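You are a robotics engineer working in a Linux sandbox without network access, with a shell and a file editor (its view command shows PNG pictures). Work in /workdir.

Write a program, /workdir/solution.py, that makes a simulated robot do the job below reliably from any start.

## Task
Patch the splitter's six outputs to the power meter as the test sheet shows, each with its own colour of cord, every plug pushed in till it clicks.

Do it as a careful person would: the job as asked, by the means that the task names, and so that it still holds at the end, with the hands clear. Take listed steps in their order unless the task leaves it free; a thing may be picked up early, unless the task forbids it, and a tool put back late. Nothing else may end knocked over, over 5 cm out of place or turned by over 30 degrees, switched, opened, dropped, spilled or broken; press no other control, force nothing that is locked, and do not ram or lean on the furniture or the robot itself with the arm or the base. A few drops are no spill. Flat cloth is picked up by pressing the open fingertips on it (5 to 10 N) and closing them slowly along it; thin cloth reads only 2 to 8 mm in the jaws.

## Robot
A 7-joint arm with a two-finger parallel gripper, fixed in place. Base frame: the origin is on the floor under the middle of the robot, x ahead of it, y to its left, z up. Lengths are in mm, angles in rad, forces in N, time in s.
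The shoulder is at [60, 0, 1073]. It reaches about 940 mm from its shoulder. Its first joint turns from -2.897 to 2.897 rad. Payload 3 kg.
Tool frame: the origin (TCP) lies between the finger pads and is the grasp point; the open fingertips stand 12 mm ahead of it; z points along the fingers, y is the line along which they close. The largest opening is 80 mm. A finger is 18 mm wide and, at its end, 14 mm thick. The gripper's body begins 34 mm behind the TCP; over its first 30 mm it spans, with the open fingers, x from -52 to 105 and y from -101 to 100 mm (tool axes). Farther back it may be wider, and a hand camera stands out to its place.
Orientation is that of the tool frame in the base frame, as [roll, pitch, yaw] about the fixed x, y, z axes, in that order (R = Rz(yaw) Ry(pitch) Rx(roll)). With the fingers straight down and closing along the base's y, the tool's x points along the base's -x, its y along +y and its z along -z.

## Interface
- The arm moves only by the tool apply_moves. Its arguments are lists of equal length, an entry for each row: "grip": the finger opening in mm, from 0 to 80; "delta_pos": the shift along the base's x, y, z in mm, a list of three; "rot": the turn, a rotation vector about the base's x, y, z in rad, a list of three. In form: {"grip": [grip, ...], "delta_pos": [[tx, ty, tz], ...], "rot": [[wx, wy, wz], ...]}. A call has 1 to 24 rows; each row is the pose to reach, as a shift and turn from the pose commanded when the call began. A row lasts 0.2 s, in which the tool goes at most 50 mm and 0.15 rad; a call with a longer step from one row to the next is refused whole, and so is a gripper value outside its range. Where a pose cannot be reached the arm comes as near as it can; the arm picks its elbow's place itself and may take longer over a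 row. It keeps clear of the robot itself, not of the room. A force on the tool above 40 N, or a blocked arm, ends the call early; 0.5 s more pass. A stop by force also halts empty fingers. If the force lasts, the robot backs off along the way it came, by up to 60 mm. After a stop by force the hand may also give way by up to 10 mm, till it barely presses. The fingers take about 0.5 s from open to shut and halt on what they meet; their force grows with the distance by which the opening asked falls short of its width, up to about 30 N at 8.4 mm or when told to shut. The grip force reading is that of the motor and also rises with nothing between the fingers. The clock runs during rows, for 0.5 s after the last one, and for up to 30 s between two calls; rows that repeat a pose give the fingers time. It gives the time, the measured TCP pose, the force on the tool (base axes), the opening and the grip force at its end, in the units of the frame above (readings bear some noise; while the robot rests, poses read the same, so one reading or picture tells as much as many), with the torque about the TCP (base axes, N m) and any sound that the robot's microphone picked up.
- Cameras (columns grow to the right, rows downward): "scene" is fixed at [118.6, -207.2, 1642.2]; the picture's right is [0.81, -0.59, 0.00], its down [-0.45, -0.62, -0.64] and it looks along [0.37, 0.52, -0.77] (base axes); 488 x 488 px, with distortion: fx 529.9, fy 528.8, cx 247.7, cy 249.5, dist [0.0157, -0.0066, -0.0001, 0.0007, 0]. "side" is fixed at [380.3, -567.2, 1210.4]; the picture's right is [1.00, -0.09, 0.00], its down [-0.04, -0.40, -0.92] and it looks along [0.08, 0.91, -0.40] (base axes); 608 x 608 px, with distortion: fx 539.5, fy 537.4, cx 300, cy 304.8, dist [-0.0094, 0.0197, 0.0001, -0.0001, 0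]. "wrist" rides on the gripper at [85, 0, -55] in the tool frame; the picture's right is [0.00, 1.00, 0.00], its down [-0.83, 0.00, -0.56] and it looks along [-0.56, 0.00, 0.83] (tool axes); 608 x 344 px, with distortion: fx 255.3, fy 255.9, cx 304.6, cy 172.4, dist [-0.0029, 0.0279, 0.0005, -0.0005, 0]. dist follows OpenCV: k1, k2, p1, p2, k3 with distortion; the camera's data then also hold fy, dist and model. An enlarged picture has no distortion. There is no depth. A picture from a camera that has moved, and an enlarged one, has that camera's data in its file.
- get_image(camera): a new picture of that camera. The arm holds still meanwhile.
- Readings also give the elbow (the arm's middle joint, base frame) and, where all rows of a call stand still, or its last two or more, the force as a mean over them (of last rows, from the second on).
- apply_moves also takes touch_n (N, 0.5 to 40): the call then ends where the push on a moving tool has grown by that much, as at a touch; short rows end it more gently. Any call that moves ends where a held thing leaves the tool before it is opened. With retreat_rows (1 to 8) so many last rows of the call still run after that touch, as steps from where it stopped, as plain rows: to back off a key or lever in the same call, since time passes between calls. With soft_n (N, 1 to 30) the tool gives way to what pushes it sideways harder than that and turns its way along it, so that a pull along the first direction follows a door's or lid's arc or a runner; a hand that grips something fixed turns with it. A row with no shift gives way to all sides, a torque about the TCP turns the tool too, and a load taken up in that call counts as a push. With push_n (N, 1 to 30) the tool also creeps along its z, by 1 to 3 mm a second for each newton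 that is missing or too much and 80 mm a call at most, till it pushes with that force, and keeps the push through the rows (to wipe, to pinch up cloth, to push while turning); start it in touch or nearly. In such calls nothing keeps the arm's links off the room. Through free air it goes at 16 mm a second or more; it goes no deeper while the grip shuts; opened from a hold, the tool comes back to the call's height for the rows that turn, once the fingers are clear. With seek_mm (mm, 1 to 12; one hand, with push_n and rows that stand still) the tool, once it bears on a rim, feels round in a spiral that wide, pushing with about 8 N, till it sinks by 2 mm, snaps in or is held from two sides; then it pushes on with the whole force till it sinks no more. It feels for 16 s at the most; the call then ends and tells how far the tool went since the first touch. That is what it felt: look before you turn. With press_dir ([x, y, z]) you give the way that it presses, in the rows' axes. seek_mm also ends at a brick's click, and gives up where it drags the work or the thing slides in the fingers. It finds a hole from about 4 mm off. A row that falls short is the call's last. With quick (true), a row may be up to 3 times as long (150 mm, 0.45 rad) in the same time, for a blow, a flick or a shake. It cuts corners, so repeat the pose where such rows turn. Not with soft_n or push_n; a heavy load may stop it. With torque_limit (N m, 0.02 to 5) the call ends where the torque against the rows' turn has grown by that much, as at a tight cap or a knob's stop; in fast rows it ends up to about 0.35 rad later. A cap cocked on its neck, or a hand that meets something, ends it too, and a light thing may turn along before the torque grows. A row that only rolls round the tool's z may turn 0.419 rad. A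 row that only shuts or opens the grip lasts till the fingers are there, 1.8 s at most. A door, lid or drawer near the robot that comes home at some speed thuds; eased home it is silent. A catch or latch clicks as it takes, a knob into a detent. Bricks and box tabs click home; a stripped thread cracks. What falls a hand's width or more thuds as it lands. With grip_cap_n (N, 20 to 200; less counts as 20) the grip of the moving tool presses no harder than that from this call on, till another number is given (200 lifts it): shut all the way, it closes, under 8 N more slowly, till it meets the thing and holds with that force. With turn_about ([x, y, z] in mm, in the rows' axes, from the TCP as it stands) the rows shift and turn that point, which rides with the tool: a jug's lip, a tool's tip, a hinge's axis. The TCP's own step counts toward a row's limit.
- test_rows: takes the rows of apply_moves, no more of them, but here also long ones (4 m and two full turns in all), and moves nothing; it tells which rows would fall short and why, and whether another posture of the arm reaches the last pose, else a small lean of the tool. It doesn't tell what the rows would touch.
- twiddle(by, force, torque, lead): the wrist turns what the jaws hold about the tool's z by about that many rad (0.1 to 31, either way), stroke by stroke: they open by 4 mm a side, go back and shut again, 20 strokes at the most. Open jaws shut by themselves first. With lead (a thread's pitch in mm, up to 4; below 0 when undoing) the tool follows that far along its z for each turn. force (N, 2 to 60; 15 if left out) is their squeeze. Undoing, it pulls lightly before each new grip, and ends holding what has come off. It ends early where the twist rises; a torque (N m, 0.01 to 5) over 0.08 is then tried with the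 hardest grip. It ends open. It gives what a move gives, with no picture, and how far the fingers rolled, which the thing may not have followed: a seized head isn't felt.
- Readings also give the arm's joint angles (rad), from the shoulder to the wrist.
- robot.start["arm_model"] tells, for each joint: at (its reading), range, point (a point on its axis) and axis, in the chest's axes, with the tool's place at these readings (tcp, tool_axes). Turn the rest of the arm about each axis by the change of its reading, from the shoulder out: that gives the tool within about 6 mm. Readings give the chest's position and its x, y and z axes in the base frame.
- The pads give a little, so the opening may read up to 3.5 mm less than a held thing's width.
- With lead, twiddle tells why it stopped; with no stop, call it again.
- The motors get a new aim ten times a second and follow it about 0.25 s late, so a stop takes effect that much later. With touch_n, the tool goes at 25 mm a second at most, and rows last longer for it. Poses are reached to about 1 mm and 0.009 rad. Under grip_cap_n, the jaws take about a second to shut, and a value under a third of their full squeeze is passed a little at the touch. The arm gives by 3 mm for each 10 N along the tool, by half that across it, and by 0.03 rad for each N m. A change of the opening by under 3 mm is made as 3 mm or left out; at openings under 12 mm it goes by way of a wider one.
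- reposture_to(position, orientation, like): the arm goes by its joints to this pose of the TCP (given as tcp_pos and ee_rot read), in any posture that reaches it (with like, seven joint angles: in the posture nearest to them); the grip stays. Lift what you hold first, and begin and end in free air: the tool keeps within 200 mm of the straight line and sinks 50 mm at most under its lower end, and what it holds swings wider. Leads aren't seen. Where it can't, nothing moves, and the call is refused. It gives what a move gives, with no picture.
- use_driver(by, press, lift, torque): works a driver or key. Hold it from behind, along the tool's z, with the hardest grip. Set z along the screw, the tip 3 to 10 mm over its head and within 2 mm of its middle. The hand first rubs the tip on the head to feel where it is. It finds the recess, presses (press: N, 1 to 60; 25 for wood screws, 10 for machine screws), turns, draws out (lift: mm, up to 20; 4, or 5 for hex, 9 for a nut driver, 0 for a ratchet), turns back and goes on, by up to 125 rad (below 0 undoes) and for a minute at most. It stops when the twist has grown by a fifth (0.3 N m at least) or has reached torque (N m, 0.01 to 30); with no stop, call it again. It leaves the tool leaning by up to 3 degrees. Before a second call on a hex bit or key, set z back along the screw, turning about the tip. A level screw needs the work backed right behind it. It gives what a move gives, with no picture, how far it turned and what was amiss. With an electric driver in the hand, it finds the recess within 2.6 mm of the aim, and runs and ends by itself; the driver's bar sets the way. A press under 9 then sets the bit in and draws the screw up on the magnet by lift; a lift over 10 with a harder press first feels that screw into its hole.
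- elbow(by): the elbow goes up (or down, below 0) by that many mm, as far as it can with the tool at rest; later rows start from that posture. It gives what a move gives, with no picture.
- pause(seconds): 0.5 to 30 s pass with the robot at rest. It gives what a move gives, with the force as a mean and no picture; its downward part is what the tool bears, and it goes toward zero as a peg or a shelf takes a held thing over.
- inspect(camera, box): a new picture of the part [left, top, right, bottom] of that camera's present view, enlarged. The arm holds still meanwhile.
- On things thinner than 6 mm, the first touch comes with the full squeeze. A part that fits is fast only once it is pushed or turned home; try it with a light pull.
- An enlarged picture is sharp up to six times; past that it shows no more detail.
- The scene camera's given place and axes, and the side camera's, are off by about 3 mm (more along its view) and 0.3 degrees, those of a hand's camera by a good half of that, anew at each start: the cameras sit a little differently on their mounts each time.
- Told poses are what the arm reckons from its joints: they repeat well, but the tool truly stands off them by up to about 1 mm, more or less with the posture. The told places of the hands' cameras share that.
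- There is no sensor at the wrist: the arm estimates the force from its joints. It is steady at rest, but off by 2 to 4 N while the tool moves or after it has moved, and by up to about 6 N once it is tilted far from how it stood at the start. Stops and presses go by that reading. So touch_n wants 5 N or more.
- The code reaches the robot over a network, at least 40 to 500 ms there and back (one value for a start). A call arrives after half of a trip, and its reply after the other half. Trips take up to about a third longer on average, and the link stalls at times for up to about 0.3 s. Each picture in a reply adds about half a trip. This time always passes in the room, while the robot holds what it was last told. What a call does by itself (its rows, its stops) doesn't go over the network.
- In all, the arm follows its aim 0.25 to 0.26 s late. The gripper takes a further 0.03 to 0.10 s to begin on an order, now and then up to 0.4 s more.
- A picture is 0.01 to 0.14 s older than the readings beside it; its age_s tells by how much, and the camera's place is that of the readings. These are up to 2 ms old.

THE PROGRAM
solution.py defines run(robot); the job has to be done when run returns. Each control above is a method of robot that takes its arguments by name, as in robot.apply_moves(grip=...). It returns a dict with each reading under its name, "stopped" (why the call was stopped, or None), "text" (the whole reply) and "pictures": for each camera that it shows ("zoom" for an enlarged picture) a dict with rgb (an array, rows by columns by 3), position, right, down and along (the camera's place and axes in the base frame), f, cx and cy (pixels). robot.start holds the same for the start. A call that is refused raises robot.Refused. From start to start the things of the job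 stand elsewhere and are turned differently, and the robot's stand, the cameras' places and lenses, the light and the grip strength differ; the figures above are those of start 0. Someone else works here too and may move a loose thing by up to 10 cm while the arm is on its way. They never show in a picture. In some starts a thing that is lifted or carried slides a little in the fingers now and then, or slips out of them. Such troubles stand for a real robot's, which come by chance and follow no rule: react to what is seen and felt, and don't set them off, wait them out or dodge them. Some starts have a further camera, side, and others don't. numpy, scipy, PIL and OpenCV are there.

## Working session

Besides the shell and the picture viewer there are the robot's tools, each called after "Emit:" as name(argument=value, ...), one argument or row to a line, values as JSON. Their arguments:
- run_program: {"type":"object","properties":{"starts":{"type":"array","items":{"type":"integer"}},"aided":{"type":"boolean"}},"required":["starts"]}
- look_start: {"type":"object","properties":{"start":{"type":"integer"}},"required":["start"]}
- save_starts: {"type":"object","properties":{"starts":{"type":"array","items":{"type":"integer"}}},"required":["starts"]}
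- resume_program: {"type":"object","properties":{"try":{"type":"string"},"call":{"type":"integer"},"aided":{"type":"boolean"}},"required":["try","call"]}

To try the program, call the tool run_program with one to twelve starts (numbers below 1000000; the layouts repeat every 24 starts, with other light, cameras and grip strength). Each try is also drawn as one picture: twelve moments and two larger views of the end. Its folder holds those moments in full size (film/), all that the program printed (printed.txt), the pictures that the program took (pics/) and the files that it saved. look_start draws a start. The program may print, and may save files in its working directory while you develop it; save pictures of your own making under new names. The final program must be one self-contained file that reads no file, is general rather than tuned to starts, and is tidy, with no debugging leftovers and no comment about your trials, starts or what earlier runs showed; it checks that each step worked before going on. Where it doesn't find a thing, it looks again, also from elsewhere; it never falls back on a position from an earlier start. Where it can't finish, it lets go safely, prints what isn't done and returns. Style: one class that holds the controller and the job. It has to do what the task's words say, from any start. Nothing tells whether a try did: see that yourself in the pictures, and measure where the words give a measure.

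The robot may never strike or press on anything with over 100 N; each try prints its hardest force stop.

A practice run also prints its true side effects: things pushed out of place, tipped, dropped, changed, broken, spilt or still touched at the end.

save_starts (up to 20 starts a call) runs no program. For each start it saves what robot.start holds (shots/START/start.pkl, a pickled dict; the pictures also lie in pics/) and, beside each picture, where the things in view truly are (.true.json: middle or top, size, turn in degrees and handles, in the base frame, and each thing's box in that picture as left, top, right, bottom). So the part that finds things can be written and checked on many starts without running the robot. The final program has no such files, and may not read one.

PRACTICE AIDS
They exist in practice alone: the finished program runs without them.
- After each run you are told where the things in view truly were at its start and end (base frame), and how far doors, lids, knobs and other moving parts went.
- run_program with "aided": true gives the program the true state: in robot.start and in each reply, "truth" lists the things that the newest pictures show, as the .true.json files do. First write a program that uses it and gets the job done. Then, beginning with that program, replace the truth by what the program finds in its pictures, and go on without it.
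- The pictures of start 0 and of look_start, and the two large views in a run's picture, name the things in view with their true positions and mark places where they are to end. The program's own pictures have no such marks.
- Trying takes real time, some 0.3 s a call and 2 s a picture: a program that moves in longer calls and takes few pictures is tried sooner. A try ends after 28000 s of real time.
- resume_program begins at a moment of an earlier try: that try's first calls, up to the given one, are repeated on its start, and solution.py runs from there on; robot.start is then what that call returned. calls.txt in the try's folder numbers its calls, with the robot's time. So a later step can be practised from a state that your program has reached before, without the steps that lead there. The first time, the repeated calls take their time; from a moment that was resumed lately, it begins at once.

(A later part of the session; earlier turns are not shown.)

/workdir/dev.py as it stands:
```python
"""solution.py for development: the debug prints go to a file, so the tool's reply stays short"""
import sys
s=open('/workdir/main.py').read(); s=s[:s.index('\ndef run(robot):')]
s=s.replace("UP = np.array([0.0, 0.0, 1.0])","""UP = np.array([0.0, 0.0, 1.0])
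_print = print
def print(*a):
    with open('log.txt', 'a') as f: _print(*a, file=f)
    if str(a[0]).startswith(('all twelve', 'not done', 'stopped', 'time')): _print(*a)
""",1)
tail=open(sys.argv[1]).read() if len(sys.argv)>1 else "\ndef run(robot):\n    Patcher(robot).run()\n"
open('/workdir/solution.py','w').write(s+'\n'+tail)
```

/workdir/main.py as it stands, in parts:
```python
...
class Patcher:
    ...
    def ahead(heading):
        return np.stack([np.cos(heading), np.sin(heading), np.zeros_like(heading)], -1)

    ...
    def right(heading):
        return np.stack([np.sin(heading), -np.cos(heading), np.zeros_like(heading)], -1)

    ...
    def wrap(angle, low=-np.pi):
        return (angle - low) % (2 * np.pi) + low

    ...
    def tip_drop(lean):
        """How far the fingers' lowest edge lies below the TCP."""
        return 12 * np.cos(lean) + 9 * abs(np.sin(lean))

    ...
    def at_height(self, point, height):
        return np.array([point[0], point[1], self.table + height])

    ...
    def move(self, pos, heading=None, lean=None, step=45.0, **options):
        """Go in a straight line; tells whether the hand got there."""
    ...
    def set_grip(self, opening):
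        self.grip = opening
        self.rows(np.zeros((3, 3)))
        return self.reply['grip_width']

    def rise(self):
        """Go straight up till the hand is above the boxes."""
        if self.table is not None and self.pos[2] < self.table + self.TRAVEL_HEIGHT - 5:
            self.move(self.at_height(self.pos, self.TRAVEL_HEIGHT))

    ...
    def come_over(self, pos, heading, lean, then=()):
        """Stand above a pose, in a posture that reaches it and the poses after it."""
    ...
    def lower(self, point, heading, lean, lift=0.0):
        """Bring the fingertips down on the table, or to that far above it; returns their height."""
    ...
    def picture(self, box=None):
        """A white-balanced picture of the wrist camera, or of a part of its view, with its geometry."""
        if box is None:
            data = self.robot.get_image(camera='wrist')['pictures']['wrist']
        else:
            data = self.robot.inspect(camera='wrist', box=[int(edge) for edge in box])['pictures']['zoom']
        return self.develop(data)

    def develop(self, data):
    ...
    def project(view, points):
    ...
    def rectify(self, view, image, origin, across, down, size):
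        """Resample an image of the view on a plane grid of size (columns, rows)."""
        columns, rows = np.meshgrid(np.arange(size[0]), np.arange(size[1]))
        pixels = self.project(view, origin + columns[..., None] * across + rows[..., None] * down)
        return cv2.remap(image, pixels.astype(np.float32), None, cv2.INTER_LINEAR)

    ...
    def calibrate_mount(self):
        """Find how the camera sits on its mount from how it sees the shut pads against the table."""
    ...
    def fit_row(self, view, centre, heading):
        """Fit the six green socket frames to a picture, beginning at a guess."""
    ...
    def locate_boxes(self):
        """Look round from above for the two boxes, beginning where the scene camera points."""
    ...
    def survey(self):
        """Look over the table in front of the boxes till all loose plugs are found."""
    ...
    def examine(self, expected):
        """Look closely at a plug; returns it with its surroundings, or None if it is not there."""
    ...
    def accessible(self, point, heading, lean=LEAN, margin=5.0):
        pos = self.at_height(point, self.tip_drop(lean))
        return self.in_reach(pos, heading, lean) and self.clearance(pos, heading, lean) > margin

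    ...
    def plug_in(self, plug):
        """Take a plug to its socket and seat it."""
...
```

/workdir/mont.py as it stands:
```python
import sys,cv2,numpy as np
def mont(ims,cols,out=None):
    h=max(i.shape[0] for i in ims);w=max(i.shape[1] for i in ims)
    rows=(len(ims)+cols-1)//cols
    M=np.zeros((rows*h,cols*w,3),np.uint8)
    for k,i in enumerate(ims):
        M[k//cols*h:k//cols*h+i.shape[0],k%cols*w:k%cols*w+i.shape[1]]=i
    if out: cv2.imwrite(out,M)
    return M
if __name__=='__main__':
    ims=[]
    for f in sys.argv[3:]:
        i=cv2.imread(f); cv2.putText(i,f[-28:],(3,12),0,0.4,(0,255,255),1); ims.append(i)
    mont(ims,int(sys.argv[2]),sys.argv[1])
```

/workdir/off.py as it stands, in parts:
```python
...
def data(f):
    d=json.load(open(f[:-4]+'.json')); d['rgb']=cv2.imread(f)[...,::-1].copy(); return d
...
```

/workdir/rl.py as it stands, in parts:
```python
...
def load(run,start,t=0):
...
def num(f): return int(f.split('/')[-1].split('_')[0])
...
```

Emit:
run_program(
  starts=[4],
  aided=true,
)

```text
start 4: the program ran to its end; ended at 120 s after 82 calls; force stops 0; side effects: none; picture: runs/039_start4/film.png
truly, at the start (base frame, mm): blue patch cord middle [430.0, 370.0, 742.0]; blue plug middle [417.0, 668.0, 744.0], turned 2.0 degrees; blue plug middle [442.0, 72.0, 744.0], turned -178.0 degrees; orange patch cord middle [328.0, 275.0, 742.0]; orange plug middle [313.0, 573.0, 744.0], turned 3.0 degrees; orange plug middle [344.0, -23.0, 744.0], turned -177.0 degrees; green patch cord middle [559.0, 355.0, 742.0]; green plug middle [602.0, 650.0, 744.0], turned -8.0 degrees; green plug middle [514.0, 60.0, 744.0], turned 173.0 degrees; brown patch cord middle [401.0, 265.0, 742.0]; brown plug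 middle [360.0, 560.0, 744.0], turned 8.0 degrees; brown plug middle [441.0, -31.0, 744.0], turned -172.0 degrees; red patch cord middle [518.0, 209.0, 742.0]; red plug middle [480.0, 505.0, 744.0], turned 8.0 degrees; red plug middle [563.0, -86.0, 744.0], turned -172.0 degrees; yellow patch cord middle [352.0, 395.0, 742.0]
truly, at the end (base frame, mm): blue patch cord middle [423.0, 407.0, 744.0]; blue plug middle [420.0, 651.0, 747.0], turned 15.0 degrees; blue plug middle [432.0, 127.0, 744.0], turned -171.0 degrees; orange patch cord middle [328.0, 275.0, 742.0]; orange plug middle [313.0, 573.0, 744.0], turned 3.0 degrees; orange plug middle [344.0, -23.0, 744.0], turned -177.0 degrees; green patch cord middle [559.0, 355.0, 742.0]; green plug middle [602.0, 650.0, 744.0], turned -8.0 degrees; green plug middle [514.0, 60.0, 744.0], turned 173.0 degrees; brown patch cord middle [400.0, 265.0, 742.0]; brown plug middle [360.0, 560.0, 744.0], turned 8.0 degrees; brown plug middle [441.0, -31.0, 744.0], turned -172.0 degrees; red patch cord middle [519.0, 215.0, 742.0]; red plug middle [479.0, 511.0, 744.0], turned 9.0 degrees; red plug middle [562.0, -80.0, 744.0], turned -171.0 degrees; yellow patch cord middle [352.0, 395.0, 742.0]
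before [(417, 668, 744, 2, 8.0), (442, 72, 744, -178, 8.0)] None
-40 [(418, 545, 949, -37, 8.0), (442, 60, 744, -178, 8.0)] None
-70 [(417, 546, 949, -67, 8.0), (442, 61, 744, -177, 8.0)] None
-100 [(417, 548, 949, -98, 9.0), (439, 81, 744, -169, 8.0)] None
-130 [(417, 549, 948, -127, 9.0), (435, 104, 744, -169, 8.0)] None
-160 [(419, 551, 949, -157, 8.0), (432, 127, 745, -171, 9.0)] None
-120 [(418, 548, 948, -118, 9.0), (431, 127, 745, -171, 10.0)] None
-80 [(416, 547, 949, -78, 9.0), (431, 127, 745, -171, 10.0)] None
-40 [(418, 545, 948, -38, 8.0), (432, 127, 744, -171, 8.0)] None
0 [(420, 544, 949, 2, 8.0), (432, 127, 744, -171, 8.0)] None
height 100 [(419, 589, 829, 2, 9.0), (432, 127, 744, -171, 8.0)] None
height 60 [(417, 612, 789, 2, 8.0), (432, 127, 744, -171, 8.0)] None
height 20 [(418, 633, 748, 2, 9.0), (432, 127, 744, -171, 8.0)] None
released [(421, 650, 747, 17, 16.0), (432, 127, 744, -171, 8.0)] None
before [(480, 505, 744, 8, 8.0), (563, -86, 744, -172, 8.0)] None
-50 [(480, 505, 744, 8, 8.0), (563, -86, 744, -172, 8.0)] None
-100 [(480, 505, 744, 8, 8.0), (563, -86, 744, -172, 8.0)] None
-130 [(480, 505, 744, 8, 8.0), (563, -86, 744, -172, 8.0)] None
-160 [(480, 505, 744, 8, 8.0), (563, -86, 744, -172, 8.0)] None
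-90 [(480, 505, 744, 8, 8.0), (563, -86, 744, -172, 8.0)] None
height 100 [(480, 505, 744, 8, 8.0), (563, -86, 744, -172, 8.0)] None
height 60 [(480, 505, 744, 8, 8.0), (563, -86, 744, -172, 8.0)] None
height 20 [(480, 505, 744, 8, 8.0), (563, -86, 744, -172, 8.0)] None
released [(479, 511, 744, 9, 8.0), (562, -80, 744, -171, 8.0)] None
```

```bash
cd /workdir && cat > exp.py <<'EOF'

def run(robot):
    P = Patcher(robot)
    P.locate_boxes(); P.calibrate_mount()
    P.sheet = {'blue': (0, 2), 'orange': (1, 0), 'green': (2, 4), 'brown': (3, 1), 'red': (4, 5), 'yellow': (5, 3)}
    P.survey()
    def truth(plug, tag):
        r = robot.get_image(camera='wrist')
        ts = [t for t in r['truth'] if t['name'] == plug.colour + ' plug']
        t = min(ts, key=lambda t: np.linalg.norm(np.array(t['centre']) - plug.centre))
        _print(tag, plug.colour, plug.centre[:2].round(), round(np.degrees(plug.heading)), 'dyaw', round(np.degrees(P.wrap(plug.heading - np.radians(t['yaw'] + 90)))), t['foot_top_z'], t['tilt'])
        u, v = P.project(P.develop(r['pictures']['wrist']), plug.centre)
        P.picture([u - 100, v - 56, u + 100, v + 56])
    def roll(plug, d, H, sign):
        piece = plug.cord[d // 5 - 1]; lean = np.radians(15); floor = P.tip_drop(lean)
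        H = np.radians(H)
        P.grip = 18.0
        P.come_over(P.at_height(piece.point, floor), piece.heading, lean)
        h = P.lower(piece.point, piece.heading, lean); P.set_grip(0.0)
        top = P.at_height(piece.point + P.ahead(piece.heading) * d * 0.4, d + 42)
        P.move(top, step=10)
        P.move(top, H + sign * np.pi / 2)
        P.picture()
        P.move(P.at_height(top - P.ahead(H) * 8, d + 22), step=5)
        P.move(P.at_height(top - P.ahead(H) * (d * 0.7 + 10), d * 0.7), step=5)
        P.move(P.at_height(top - P.ahead(H) * (d + 20), floor + 6), step=5)
        P.set_grip(20.0); P.rise()
        _print(' roll', d, round(np.degrees(H)), sign, 'h', round(h, 1))
        plug.centre = P.at_height(top - P.ahead(H) * 20, 4)
    for colour, near, steps in CASES:
        plug = P.examine(min((p for p in P.loose if p.colour == colour), key=lambda p: np.linalg.norm(p.centre[:2] - near)))
        if plug is None: continue
        truth(plug, 'before')
        for step in steps:
            roll(plug, *step)
            plug = P.examine(plug)
            if plug is None: break
            truth(plug, 'after')
        if plug is not None and P.accessible(plug.centre, plug.heading):
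            P.plug_in(plug)
    _print(P.plugged)
CASES = [('blue', (417, 668), [(70, 60, -1), (70, 40, -1)]), ('brown', (441, -31), [(55, 0, -1), (55, 0, -1)]), ('orange', (313, 573), [(85, 10, 1), (85, 10, 1)])]
EOF
python3 dev.py exp.py
```

```text
(no output)
```

Emit:
run_program(
  starts=[4],
  aided=true,
)

```text
start 4: the program ran to its end; ended at 310 s after 170 calls; force stops 0; side effects: none; picture: runs/040_start4/film.png
truly, at the start (base frame, mm): blue patch cord middle [430.0, 370.0, 742.0]; blue plug middle [417.0, 668.0, 744.0], turned 2.0 degrees; blue plug middle [442.0, 72.0, 744.0], turned -178.0 degrees; orange patch cord middle [328.0, 275.0, 742.0]; orange plug middle [313.0, 573.0, 744.0], turned 3.0 degrees; orange plug middle [344.0, -23.0, 744.0], turned -177.0 degrees; green patch cord middle [559.0, 355.0, 742.0]; green plug middle [602.0, 650.0, 744.0], turned -8.0 degrees; green plug middle [514.0, 60.0, 744.0], turned 173.0 degrees; brown patch cord middle [401.0, 265.0, 742.0]; brown plug middle [360.0, 560.0, 744.0], turned 8.0 degrees; brown plug middle [441.0, -31.0, 744.0], turned -172.0 degrees; red patch cord middle [518.0, 209.0, 742.0]; red plug middle [480.0, 505.0, 744.0], turned 8.0 degrees; red plug middle [563.0, -86.0, 744.0], turned -172.0 degrees; yellow patch cord middle [352.0, 395.0, 742.0]
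truly, at the end (base frame, mm): blue patch cord middle [356.0, 412.0, 746.0]; blue plug middle [402.0, 494.0, 747.0], turned 114.0 degrees; blue plug middle [436.0, 160.0, 744.0], turned -172.0 degrees; orange patch cord middle [324.0, 274.0, 742.0]; orange plug middle [290.0, 570.0, 744.0], turned -3.0 degrees; orange plug middle [347.0, -23.0, 744.0], turned 180.0 degrees; green patch cord middle [559.0, 355.0, 742.0]; green plug middle [602.0, 650.0, 744.0], turned -8.0 degrees; green plug middle [514.0, 60.0, 744.0], turned 173.0 degrees; brown patch cord middle [340.0, 212.0, 743.0]; brown plug middle [362.0, 507.0, 744.0], turned 2.0 degrees; brown plug middle [318.0, -65.0, 744.0], turned -115.0 degrees; red patch cord middle [518.0, 209.0, 742.0]; red plug middle [480.0, 505.0, 744.0], turned 8.0 degrees; red plug middle [563.0, -86.0, 744.0], turned -172.0 degrees; yellow patch cord middle [350.0, 394.0, 742.0]
before blue [417. 668.] 92 dyaw 0 [740.0, 748.0] 90
 roll 70 60 -1 h 1.7
after blue [439. 583.] 35 dyaw 90 [740.0, 751.0] 87
 roll 70 40 -1 h 1.2
after blue [396. 492.] 12 dyaw 179 [740.0, 752.0] 90
before brown [441. -30.] -82 dyaw 0 [740.0, 748.0] 90
 roll 55 0 -1 h 0.3
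after brown [390. -42.] -45 dyaw -1 [740.0, 750.0] 90
 roll 55 0 -1 h 3.1
after brown [315. -65.] -43 dyaw -19 [740.0, 749.0] 90
before orange [299. 572.] 93 dyaw -1 [740.0, 748.0] 90
 roll 85 10 1 h 3.1
after orange [298. 572.] 89 dyaw -2 [740.0, 748.0] 90
 roll 85 10 1 h 3.0
after orange [297. 570.] 86 dyaw -1 [740.0, 748.0] 90
set()
```

```bash
cd /workdir && python3 lg.py 040 4 | cut -c1-500; python3 mont.py v/a.png 3 $(ls runs/040_start4/pics/*zoom.png | tail -9 | head -6); python3 - <<'EOF'
import cv2,numpy as np
a=cv2.imread('/workdir/v/a.png'); cv2.imwrite('/workdir/v/a.png',cv2.resize(a,None,fx=0.7,fy=0.7,interpolation=cv2.INTER_AREA))
EOF
```

```text
box [557.9 443.2 783.8] 3.8 25.9 |box [576.2 164.7 783.6] -2.6 24.8 |S0 |pick deep 0.5 10.9  |pick high 8.2 19.5 
```

View /workdir/v/a.png

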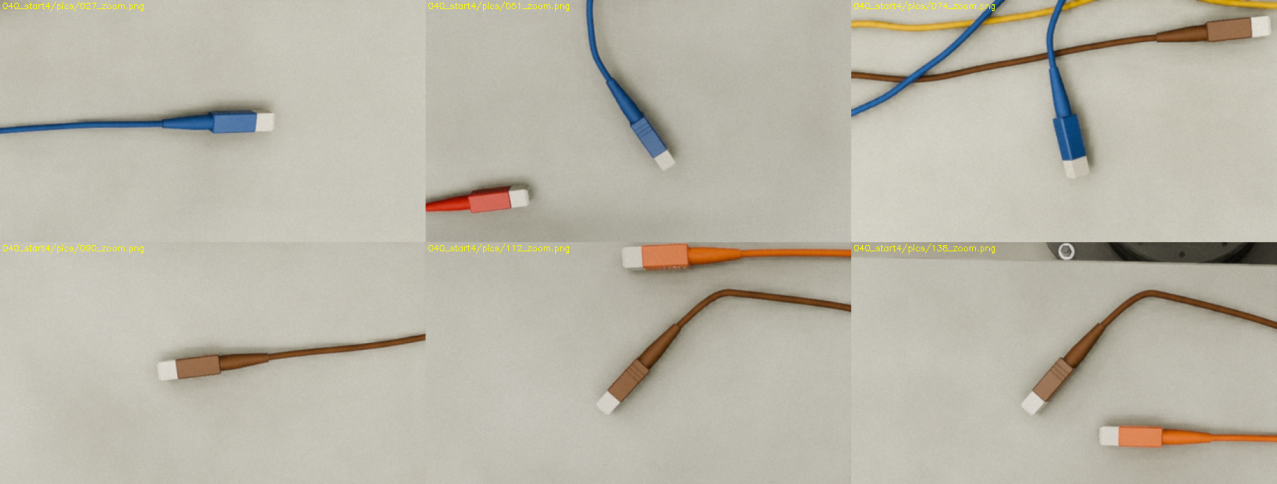

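```bash
cd /workdir && cat > t7.py <<'EOF'
import rl,re,cv2,numpy as np,off,sys
from mont import mont
from types import SimpleNamespace as NS
ims=[]
for a in sys.argv[1:]:
    run,s,n=a.split(':'); P=rl.load(run,s,9999)
    fs=[f for f in P.pics[4:] if abs(off.data(f)['along'][2]+np.cos(np.radians(49)))<0.02 and 900<off.data(f)['position'][2]<930 and P.times[rl.num(f)]>300]
    for f in fs[-int(n):]:
        v=off.see(P,f); end=int(np.argmin([np.linalg.norm(b.centre-v.eye) for b in P.boxes])); b=P.boxes[end]
        b=P.fit_row(v,b.centre,b.heading)
        g=P.rectify(v,v.rgb,b.centre+[0,0,4]-P.right(b.heading)*110+P.ahead(b.heading)*10,P.right(b.heading)/2.8,-P.ahead(b.heading)/2.8,(616,130))
        im=np.clip(g[...,::-1]*1.2,0,255).astype(np.uint8).copy(); im[28,::6]=(255,0,255); cv2.putText(im,f'{s} t{P.times[rl.num(f)]:.0f} {b.score:.0f}',(2,12),0,0.45,(0,255,255),1); ims.append(im)
mont(ims,2,'v/a.png')
EOF
python3 t7.py 032:48:2 032:51:2 032:55:2 032:54:3 032:59:3 032:57:1
```

```text
(no output)
```

View /workdir/v/a.png

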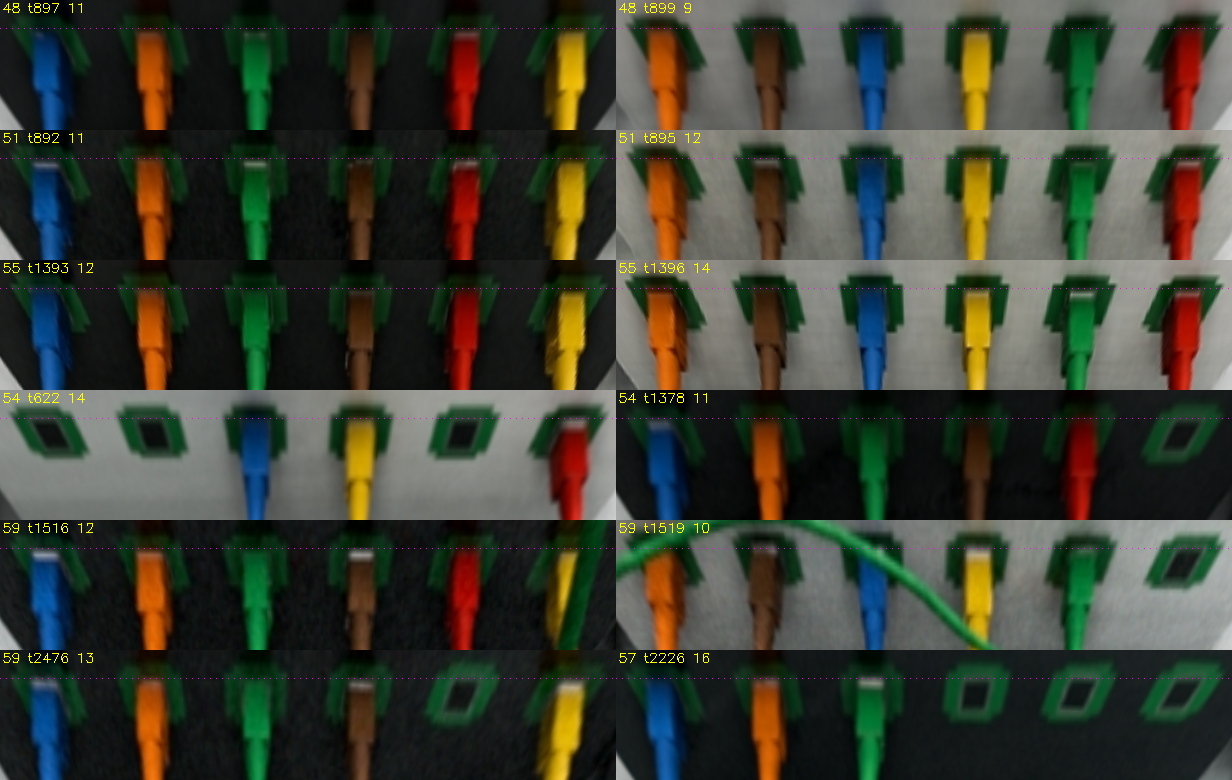

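```bash
cd /workdir && wc -l main.py && sed -n 1,420p main.py
```

```text
1223 main.py
"""Patch the splitter's six outputs to the power meter as the test sheet shows.

Everything is seen with the wrist camera. The hand's attitude is a heading (the way the fingers
lean, with the camera trailing) and a lean from the vertical. Units are mm, rad and N.
"""
from collections import Counter
from types import SimpleNamespace

import cv2
import numpy as np
from scipy.ndimage import map_coordinates
from scipy.optimize import linear_sum_assignment, minimize
from scipy.spatial.transform import Rotation

UP = np.array([0.0, 0.0, 1.0])


class Patcher:
    # The splitter and the meter.
    BOX_WIDTH, BOX_DEPTH, BOX_HEIGHT = 260.0, 170.0, 111.0
    PITCH, SOCKET_HEIGHT, SOCKET_DEPTH = 38.0, 42.0, 7.7
    FOOT_INSET, FOOT_SIZE = 14.0, 20.0
    FREE_DEPTH = 125.0      # beside the boxes the table is bare this far behind their fronts
    PROUD_LIMIT = 15.0      # how far a box may stand ahead of its neighbour before the hand meets it
    NUDGE_LIMIT = 42.0      # how far a box's middle may be moved to make room

    # The cords: hue in degrees, its tolerance, and the chroma of a plug against the table.
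    COLOURS = {'red': (3, 8, 0.70), 'orange': (23, 8, 0.80), 'brown': (24, 10, 0.33),
               'yellow': (44, 9, 0.62), 'green': (133, 25, 0.40), 'blue': (215, 25, 0.50)}
    PLUG_HALF_LENGTH, PLUG_AXIS, SEATED_LENGTH = 25.0, 4.0, 55.0
    CORD_SPAN = 520.0

    # The hand and the arm.
    LEAN = np.radians(27)   # the camera clears the table and the hand clears a box's upper edge
    CAMERA = np.array([85.0, 0.0, -55.0])
    CAMERA_PITCH = np.radians(34)
    PAD_EDGE, PAD_WIDTH = np.array([7.8, 0.0, 11.2]), 17.8
    FACE_LEAN, STEEP = np.radians(15), np.radians(8)
    OPENING = 20.0
    OVER_CORDS = 3.7        # fingertips this far above the table pass over a cord
    TRAVEL_HEIGHT, CARRY_HEIGHT = 140.0, 90.0
    STIFFNESS = 2.4
    SHOULDER = np.array([60.0, 0.0, 1073.0])
    WRIST_REACH = 700.0

    def __init__(self, robot):
        self.robot = robot
        self.grip = 80.0
        self.gains = None           # white balance
        self.mount = np.zeros(3)    # error of the camera's place, in the tool frame
        self.table = None
        self.boxes = []             # the splitter, then the meter
        self.sheet = {}             # colour -> (splitter socket, meter socket)
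        self.loose = []             # plugs last seen lying on the table
        self.plugged = set()        # (colour, index of the box)
        self.setbacks = Counter()   # (colour, index of the box) -> steps that did not seat that plug
        self.last_failure = None
        self.least_likeness = 0.77  # how well a plug's outline has to match
        self.area = None            # outline of the table that is known to bear things
        self.clicks = 0
        self.chance = np.random.default_rng(0)
        self.hull = self.hand_points()
        self.note(robot.start)

    # ------------------------------------------------------------------ geometry

    @staticmethod
    def ahead(heading):
        return np.stack([np.cos(heading), np.sin(heading), np.zeros_like(heading)], -1)

    @staticmethod
    def right(heading):
        return np.stack([np.sin(heading), -np.cos(heading), np.zeros_like(heading)], -1)

    @staticmethod
    def wrap(angle, low=-np.pi):
        return (angle - low) % (2 * np.pi) + low

    @staticmethod
    def attitude(heading, lean):
        return Rotation.from_euler('xyz', [np.pi, lean, heading + np.pi])

    @staticmethod
    def tip_drop(lean):
        """How far the fingers' lowest edge lies below the TCP."""
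        return 12 * np.cos(lean) + 9 * abs(np.sin(lean))

    def azimuth(self, point):
        return np.arctan2(point[1] - self.SHOULDER[1], point[0] - self.SHOULDER[0])

    def radius(self, point):
        return np.linalg.norm((point - self.SHOULDER)[:2])

    def at_height(self, point, height):
        return np.array([point[0], point[1], self.table + height])

    def socket(self, box, index):
        return box.centre + self.right(box.heading) * self.PITCH * (index - 2.5)

    def socket_for(self, colour, end):
        return self.socket(self.boxes[end], self.sheet[colour][end])

    def on_box(self, box, points):
        """How far points lie behind a box's front and to the right of its middle."""
        return (points - box.centre) @ self.ahead(box.heading), (points - box.centre) @ self.right(box.heading)

    def work_heading(self):
        return np.arctan2(*sum(self.ahead(box.heading) for box in self.boxes)[1::-1])

    def work_point(self, back, across):
        """A point of the table, that far in front of the boxes and to the right of their middle."""
        heading = self.work_heading()
        middle = (self.boxes[0].centre + self.boxes[1].centre) / 2
        return self.at_height(middle - self.ahead(heading) * back + self.right(heading) * across, 0)

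    @staticmethod
    def hand_points():
        """Points on the outline of the fingers, the hand, its camera and the wrist (tool frame)."""
        points = [(x, y * wide, z) for x in (-9, 9) for wide, z in ((24, 12), (30, -10), (36, -30))
                  for y in (-1, -0.5, 0, 0.5, 1)]
        for y in np.linspace(-101, 101, 15):
            taper = 7 if abs(y) > 95 else 0
            points += [(side * (x - taper), y, z) for side in (-1, 1)
                       for x, z in ((18, -34), (28, -60), (31, -100))]
        points += [(x, y, z) for y in (-15, 0, 15)
                   for x, z in ((-52, -43), (-52, -83), (45, -40), (67, -37), (89, -34), (106, -59))]
        for angle in np.linspace(0, 2 * np.pi, 12, endpoint=False):
            points += [(r * np.cos(angle), r * np.sin(angle), z) for r, z in ((48, -115), (100, -190))]
        return np.array(points, float)

    def box_gap(self, points):
        """Level distance of points from the boxes."""
        gaps = []
        for box in self.boxes:
            depth, across = self.on_box(box, points)
            beside = abs(across) - self.BOX_WIDTH / 2
            gaps.append(np.where(beside > 0, np.hypot(beside, np.minimum(depth, 0)), -depth))
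        return np.min(gaps, axis=0)

    def clearance(self, pos, heading, lean):
        """The least distance of the hand in that pose from the boxes, their plugs and what stands behind."""
        points = pos + self.attitude(heading, lean).apply(self.hull)
        height = points[:, 2] - self.table
        depth = (points - self.work_point(0, 0)) @ self.ahead(self.work_heading())
        gaps = [self.box_gap(points[height < self.BOX_HEIGHT + 3]), self.FREE_DEPTH - depth[height < 250]]
        low = points[height < self.SOCKET_HEIGHT + 10]
        for colour, end in self.plugged:
            depth, across = self.on_box(self.boxes[end], low)
            across = across - self.PITCH * (self.sheet[colour][end] - 2.5)
            gaps.append(np.hypot(across, np.minimum(depth + self.SEATED_LENGTH, 0)) - 8)
        return np.concatenate(gaps).min(initial=np.inf)

    def in_reach(self, pos, heading, lean):
        """Whether the wrist can stand where that pose needs it."""
        axis = self.attitude(heading, lean).apply(UP)
        flange = pos - 207 * axis - self.SHOULDER
        wrist = np.hypot(flange @ axis, np.linalg.norm(np.cross(flange, axis)) - 88)
        turn = self.wrap(heading - self.azimuth(pos), np.radians(-125))
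        return wrist < self.WRIST_REACH and self.radius(pos) > 220 and turn < np.radians(170)

    # ------------------------------------------------------------------ moving

    def note(self, reply):
        self.reply = reply
        self.clicks += 'snap' in str(reply.get('heard'))
        if reply.get('heard') or reply.get('stopped'): print('      @', round(reply['time']), reply.get('heard'), str(reply.get('stopped'))[:70], np.round(reply['force']).tolist())  # DBG
        self.pos = np.array(reply['tcp_pos'], float)
        self.rot = Rotation.from_euler('xyz', reply['ee_rot'])
        self.force = np.array(reply['force'], float)
        _, left, along = self.rot.as_matrix().T
        self.heading = np.arctan2(-left[0], left[1])
        self.lean = np.arctan2(along @ self.ahead(self.heading), -along[2])

    def rows(self, shifts, turns=None, **options):
        shifts = np.array(shifts, float)
        turns = np.zeros_like(shifts) if turns is None else np.array(turns)
        self.note(self.robot.apply_moves(grip=[self.grip] * len(shifts), delta_pos=shifts.tolist(),
                                         rot=turns.tolist(), **options))

    def turn_between(self, start, start_heading, end, end_heading):
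        """The change of heading between two poses, the way round that the wrist allows."""
        low = np.radians(-160)
        swing = self.wrap(self.azimuth(end) - self.azimuth(start))
        return (swing + self.wrap(end_heading - self.azimuth(end), low)
                - self.wrap(start_heading - self.azimuth(start), low))

    def move(self, pos, heading=None, lean=None, step=45.0, **options):
        """Go in a straight line; tells whether the hand got there."""
        heading = self.heading if heading is None else heading
        lean = self.lean if lean is None else lean
        start, start_heading, start_lean = self.pos, self.heading, self.lean
        turn = self.turn_between(start, start_heading, pos, heading)
        askew = (self.rot * self.attitude(start_heading, start_lean).inv()).as_rotvec()
        angle = np.hypot(turn, lean - start_lean) + np.linalg.norm(askew)
        count = int(max(np.linalg.norm(pos - start) / step, angle / 0.12)) + 1
        shares = np.append(np.arange(1, count + 1) / count, 1)
        for part in np.array_split(shares, (len(shares) + 19) // 20):
            places = start + np.outer(part, pos - start)
            turns = [(Rotation.from_rotvec((1 - share) * askew)
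                      * self.attitude(start_heading + share * turn, start_lean + share * (lean - start_lean))
                      * self.rot.inv()).as_rotvec() for share in part]
            aim = Rotation.from_rotvec(turns[-1]) * self.rot
            self.rows(places - self.pos, turns, **options)
            if (self.reply['stopped'] or np.linalg.norm(places[-1] - self.pos) > 4
                    or (aim * self.rot.inv()).magnitude() > 0.02):
                return False
        return True

    def settle(self, pos, heading, lean, tolerance=0.6):
        """Go there and work off what is left of the error."""
        for _ in range(4):
            if not self.move(pos, heading, lean, step=25) and self.reply['stopped']:
                return False
            if np.abs(pos - self.pos).max() <= tolerance:
                break
        return np.linalg.norm(pos - self.pos) < 2.5

    def creep(self, pos, heading=None, lean=None, force=8):
        """Move with care; gives up where something keeps resisting or a held thing is lost."""
        heading = self.heading if heading is None else heading
        lean = self.lean if lean is None else lean
        rest = self.force
        for attempt in range(4):
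            start = self.pos
            if self.move(pos, heading, lean, step=20, touch_n=force):
                return True
            if ('force' not in str(self.reply['stopped']) or np.linalg.norm(self.force - rest) > 9
                    or (attempt and np.linalg.norm(self.pos - start) < 10)):
                break
        return False

        self.grip = opening
        self.rows(np.zeros((3, 3)))
        return self.reply['grip_width']

    def rise(self):
        """Go straight up till the hand is above the boxes."""
        if self.table is not None and self.pos[2] < self.table + self.TRAVEL_HEIGHT - 5:
            self.move(self.at_height(self.pos, self.TRAVEL_HEIGHT))

    def reposture(self, heading):
        """Unwind the arm above the middle of the work, ready for that heading."""
        self.rise()
        home = self.work_point(200, 0) + UP * 280
        home[:2] = self.SHOULDER[:2] + 430 * self.ahead(self.azimuth(home))[:2]
        self.move(home)
        turn = self.wrap(heading - self.azimuth(home), np.radians(-160))
        like = [self.azimuth(home) - 0.4 * turn, 0.3, 0.4 * turn, 2.2, 0.0, 0.7, -0.85 * turn]
        try:
            self.note(self.robot.reposture_to(position=home.tolist(), like=like, orientation=self.attitude(
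                heading, np.radians(10)).as_euler('xyz').tolist()))
        except self.robot.Refused:
            pass

    def travel(self, pos, heading, lean):
        """Take the empty hand to a pose above the boxes."""
        self.rise()
        if self.move(pos, heading, lean) or self.move(pos, heading, lean):
            return True
        if len(self.boxes) < 2:
            return False
        self.reposture(heading)
        return self.move(pos, heading, lean)

    def can_follow(self, poses):
        """Whether the arm gets through these poses (position, heading, lean) from its posture."""
        pos, heading, lean = self.pos, self.heading, self.lean
        shifts, turns = [], []
        for end, end_heading, end_lean in poses:
            turn = self.turn_between(pos, heading, end, end_heading)
            for share in (0.5, 1.0):
                shifts.append((pos + share * (end - pos) - self.pos).tolist())
                turns.append((self.attitude(heading + share * turn, lean + share * (end_lean - lean))
                              * self.rot.inv()).as_rotvec().tolist())
            pos, heading, lean = end, end_heading, end_lean
        answer = self.robot.test_rows(grip=[self.grip] * len(shifts), delta_pos=shifts, rot=turns)
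        return 'would fall short' not in answer

    def come_over(self, pos, heading, lean, then=()):
        """Stand above a pose, in a posture that reaches it and the poses after it."""
        above = self.at_height(pos, self.TRAVEL_HEIGHT)
        path = [(pos, heading, lean), *then]
        if self.travel(above, heading, lean) and self.can_follow(path):
            return True
        self.reposture(heading)
        return self.move(above, heading, lean) and self.can_follow(path)

    def lower(self, point, heading, lean, lift=0.0):
        """Bring the fingertips down on the table, or to that far above it; returns their height."""
        floor = self.at_height(point, self.tip_drop(lean))
        if self.clearance(floor, heading, lean) > 25:
            self.move(floor + UP * 18, heading, lean, step=30)
        elif not self.creep(floor + UP * 14, heading, lean, 7):
            return self.pos[2] - floor[2]
        self.settle(floor + UP * 12, heading, lean, 0.8)
        self.move(floor + UP * (lift or -5), heading, lean, step=2, touch_n=6 if lift else 5)
        height = self.pos[2] - floor[2]
        if not lift and self.reply['stopped'] and height < 1.5:
            self.table += 0.3 * height
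        return height

    # ------------------------------------------------------------------ pictures

    def picture(self, box=None):
        """A white-balanced picture of the wrist camera, or of a part of its view, with its geometry."""
        if box is None:
            data = self.robot.get_image(camera='wrist')['pictures']['wrist']
        else:
            data = self.robot.inspect(camera='wrist', box=[int(edge) for edge in box])['pictures']['zoom']
        return self.develop(data)

    def develop(self, data):
        rgb = np.asarray(data['rgb'], np.float32)
        grey = rgb.mean(2)
        plain = (grey >= np.percentile(grey, 55)) & (np.ptp(rgb, axis=2) < 0.25 * grey) & (rgb.max(2) < 250)
        white = np.median(rgb[plain], axis=0) if plain.any() else np.full(3, grey.max())
        gains = white.mean() / white if self.gains is None else self.gains
        u, _, v = np.linalg.svd(np.array([data['right'], data['down'], data['along']], float))
        return SimpleNamespace(
            rgb=rgb * np.float32(gains * 180 / white.mean()), gains=gains, axes=u @ v,
            eye=np.array(data['position'], float) + self.rot.apply(self.mount),
            matrix=np.array([[data['f'], 0, data['cx']], [0, data.get('fy', data['f']), data['cy']], [0, 0, 1.0]]),
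            dist=np.array(data.get('dist', np.zeros(5)), float))

    @staticmethod
    def project(view, points):
        local = (points - view.eye) @ view.axes.T
        depth = np.maximum(local[..., 2], 1.0)
        x, y = local[..., 0] / depth, local[..., 1] / depth
        k1, k2, p1, p2, _ = view.dist
        square = np.minimum(x * x + y * y, 2.5)
        scale = 1 + k1 * square + k2 * square ** 2
        u = x * scale + 2 * p1 * x * y + p2 * (square + 2 * x * x)
        v = y * scale + 2 * p2 * x * y + p1 * (square + 2 * y * y)
        return np.stack([u, v], -1) * np.diag(view.matrix)[:2] + view.matrix[:2, 2]

    @staticmethod
    def rays(view, pixels):
        flat = cv2.undistortPoints(np.array(pixels, float).reshape(-1, 1, 2), view.matrix, view.dist)[:, 0]
        return np.c_[flat, np.ones(len(flat))] @ view.axes

    @staticmethod
    def sample(image, pixels):
        return map_coordinates(image, [pixels[..., 1], pixels[..., 0]], order=1)

    def rectify(self, view, image, origin, across, down, size):
        """Resample an image of the view on a plane grid of size (columns, rows)."""
        columns, rows = np.meshgrid(np.arange(size[0]), np.arange(size[1]))
        pixels = self.project(view, origin + columns[..., None] * across + rows[..., None] * down)
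        return cv2.remap(image, pixels.astype(np.float32), None, cv2.INTER_LINEAR)

    def aim_at(self, point, height, heading, opening=80.0):
        """Put the camera that far above a point, or as near as it gets, and take a picture."""
        reach = np.clip(self.radius(point) - 20, 270, 650)
        eye = self.SHOULDER + self.ahead(self.azimuth(point)) * reach
        eye[2] = point[2] + height
        lean = np.arctan2((point - eye) @ self.ahead(heading), height) - self.CAMERA_PITCH + np.radians(6)
        lean = max(lean, np.radians(-30))
        self.grip = opening
        self.travel(eye - self.attitude(heading, lean).apply(self.CAMERA), heading, lean)
        return self.picture()

    def calibrate_mount(self):
        """Find how the camera sits on its mount from how it sees the shut pads against the table."""
        self.aim_at(self.work_point(230, 0), 250, self.work_heading(), opening=0.0)
        view = self.picture([239, 214, 371, 289])
        edge = self.pos + self.rot.apply(self.PAD_EDGE)
        across, down, along = view.axes
        grey = self.rectify(view, view.rgb.mean(2), edge - 15 * across - 5 * down, across / 10, down / 10, (301, 161))
        by_row, by_column = np.gradient(cv2.GaussianBlur(grey, (0, 0), 1.5))

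        def peak(profile):
            weights = np.maximum(profile - 0.5 * profile.max(), 0)
            weights[abs(np.arange(len(profile)) - profile.argmax()) > 5] = 0
            return np.average(np.arange(len(profile)), weights=weights)

        top = peak(np.median(-by_row[:100, 100:200], axis=1))
        band = by_column[int(top) + 36:int(top) + 57].mean(0)
        left, right = peak(-band[:150]), 150 + peak(band[150:])
        sight = edge - view.eye + across * ((left + right) / 2 - 150) / 10 + down * (top - 50) / 10
        error = edge - sight * self.PAD_WIDTH / ((right - left) / 10) - view.eye
        print('pads', np.round([top, left, right], 1), 'mount', self.rot.inv().apply(error).round(2))  # DBG
        if np.linalg.norm(error) < 7:
            self.mount = self.rot.inv().apply(error)
            for box in self.boxes:
                box.centre = box.centre + self.attitude(box.heading, self.FACE_LEAN).apply(self.mount)
            self.table = np.mean([box.centre[2] for box in self.boxes]) - self.SOCKET_HEIGHT
        print('table', round(self.table, 2))  # DBG

    # ------------------------------------------------------------------ the boxes

    @staticmethod
    def greenness(view):
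        red, green, blue = view.rgb.transpose(2, 0, 1)
        return np.clip(green - np.maximum(red, blue), -3, 40)

    def fit_row(self, view, centre, heading):
        """Fit the six green socket frames to a picture, beginning at a guess."""
        across, up = (grid.ravel() for grid in np.meshgrid(np.arange(-14.5, 15), np.arange(-10.5, 11)))
        frame = ((abs(across) < 11) & (abs(up) < 5)) | ((abs(across) < 8) & (abs(up) < 7.5))
        frame &= (abs(across) > 5.5) | (abs(up) > 5)
        weights = np.tile(frame / frame.sum() - ~frame / (~frame).sum(), 6) / 6
        across = (across + self.PITCH * (np.arange(6)[:, None] - 2.5)).ravel()
        up = np.tile(up, 6)
        green = self.greenness(view)
        guess = np.append(centre, 100 * heading)
        scale = view.matrix[0, 0] / np.linalg.norm(centre - view.eye)

        def misfit(values):
            points = values[:3] + np.outer(across, self.right(values[3] / 100)) + np.outer(up, UP)
            return -weights @ self.sample(image, self.project(view, points))

        for blur in (3.0, 0.6):
            image = cv2.GaussianBlur(green, (0, 0), max(blur * scale, 0.6))
            simplex = np.vstack([guess, guess + np.eye(4) * blur * 1.5])
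            result = minimize(misfit, guess, method='Nelder-Mead',
                              options={'initial_simplex': simplex, 'xatol': 0.03, 'fatol': 0.003})
            guess = result.x
        box = SimpleNamespace(centre=guess[:3], heading=guess[3] / 100, score=-result.fun)
```

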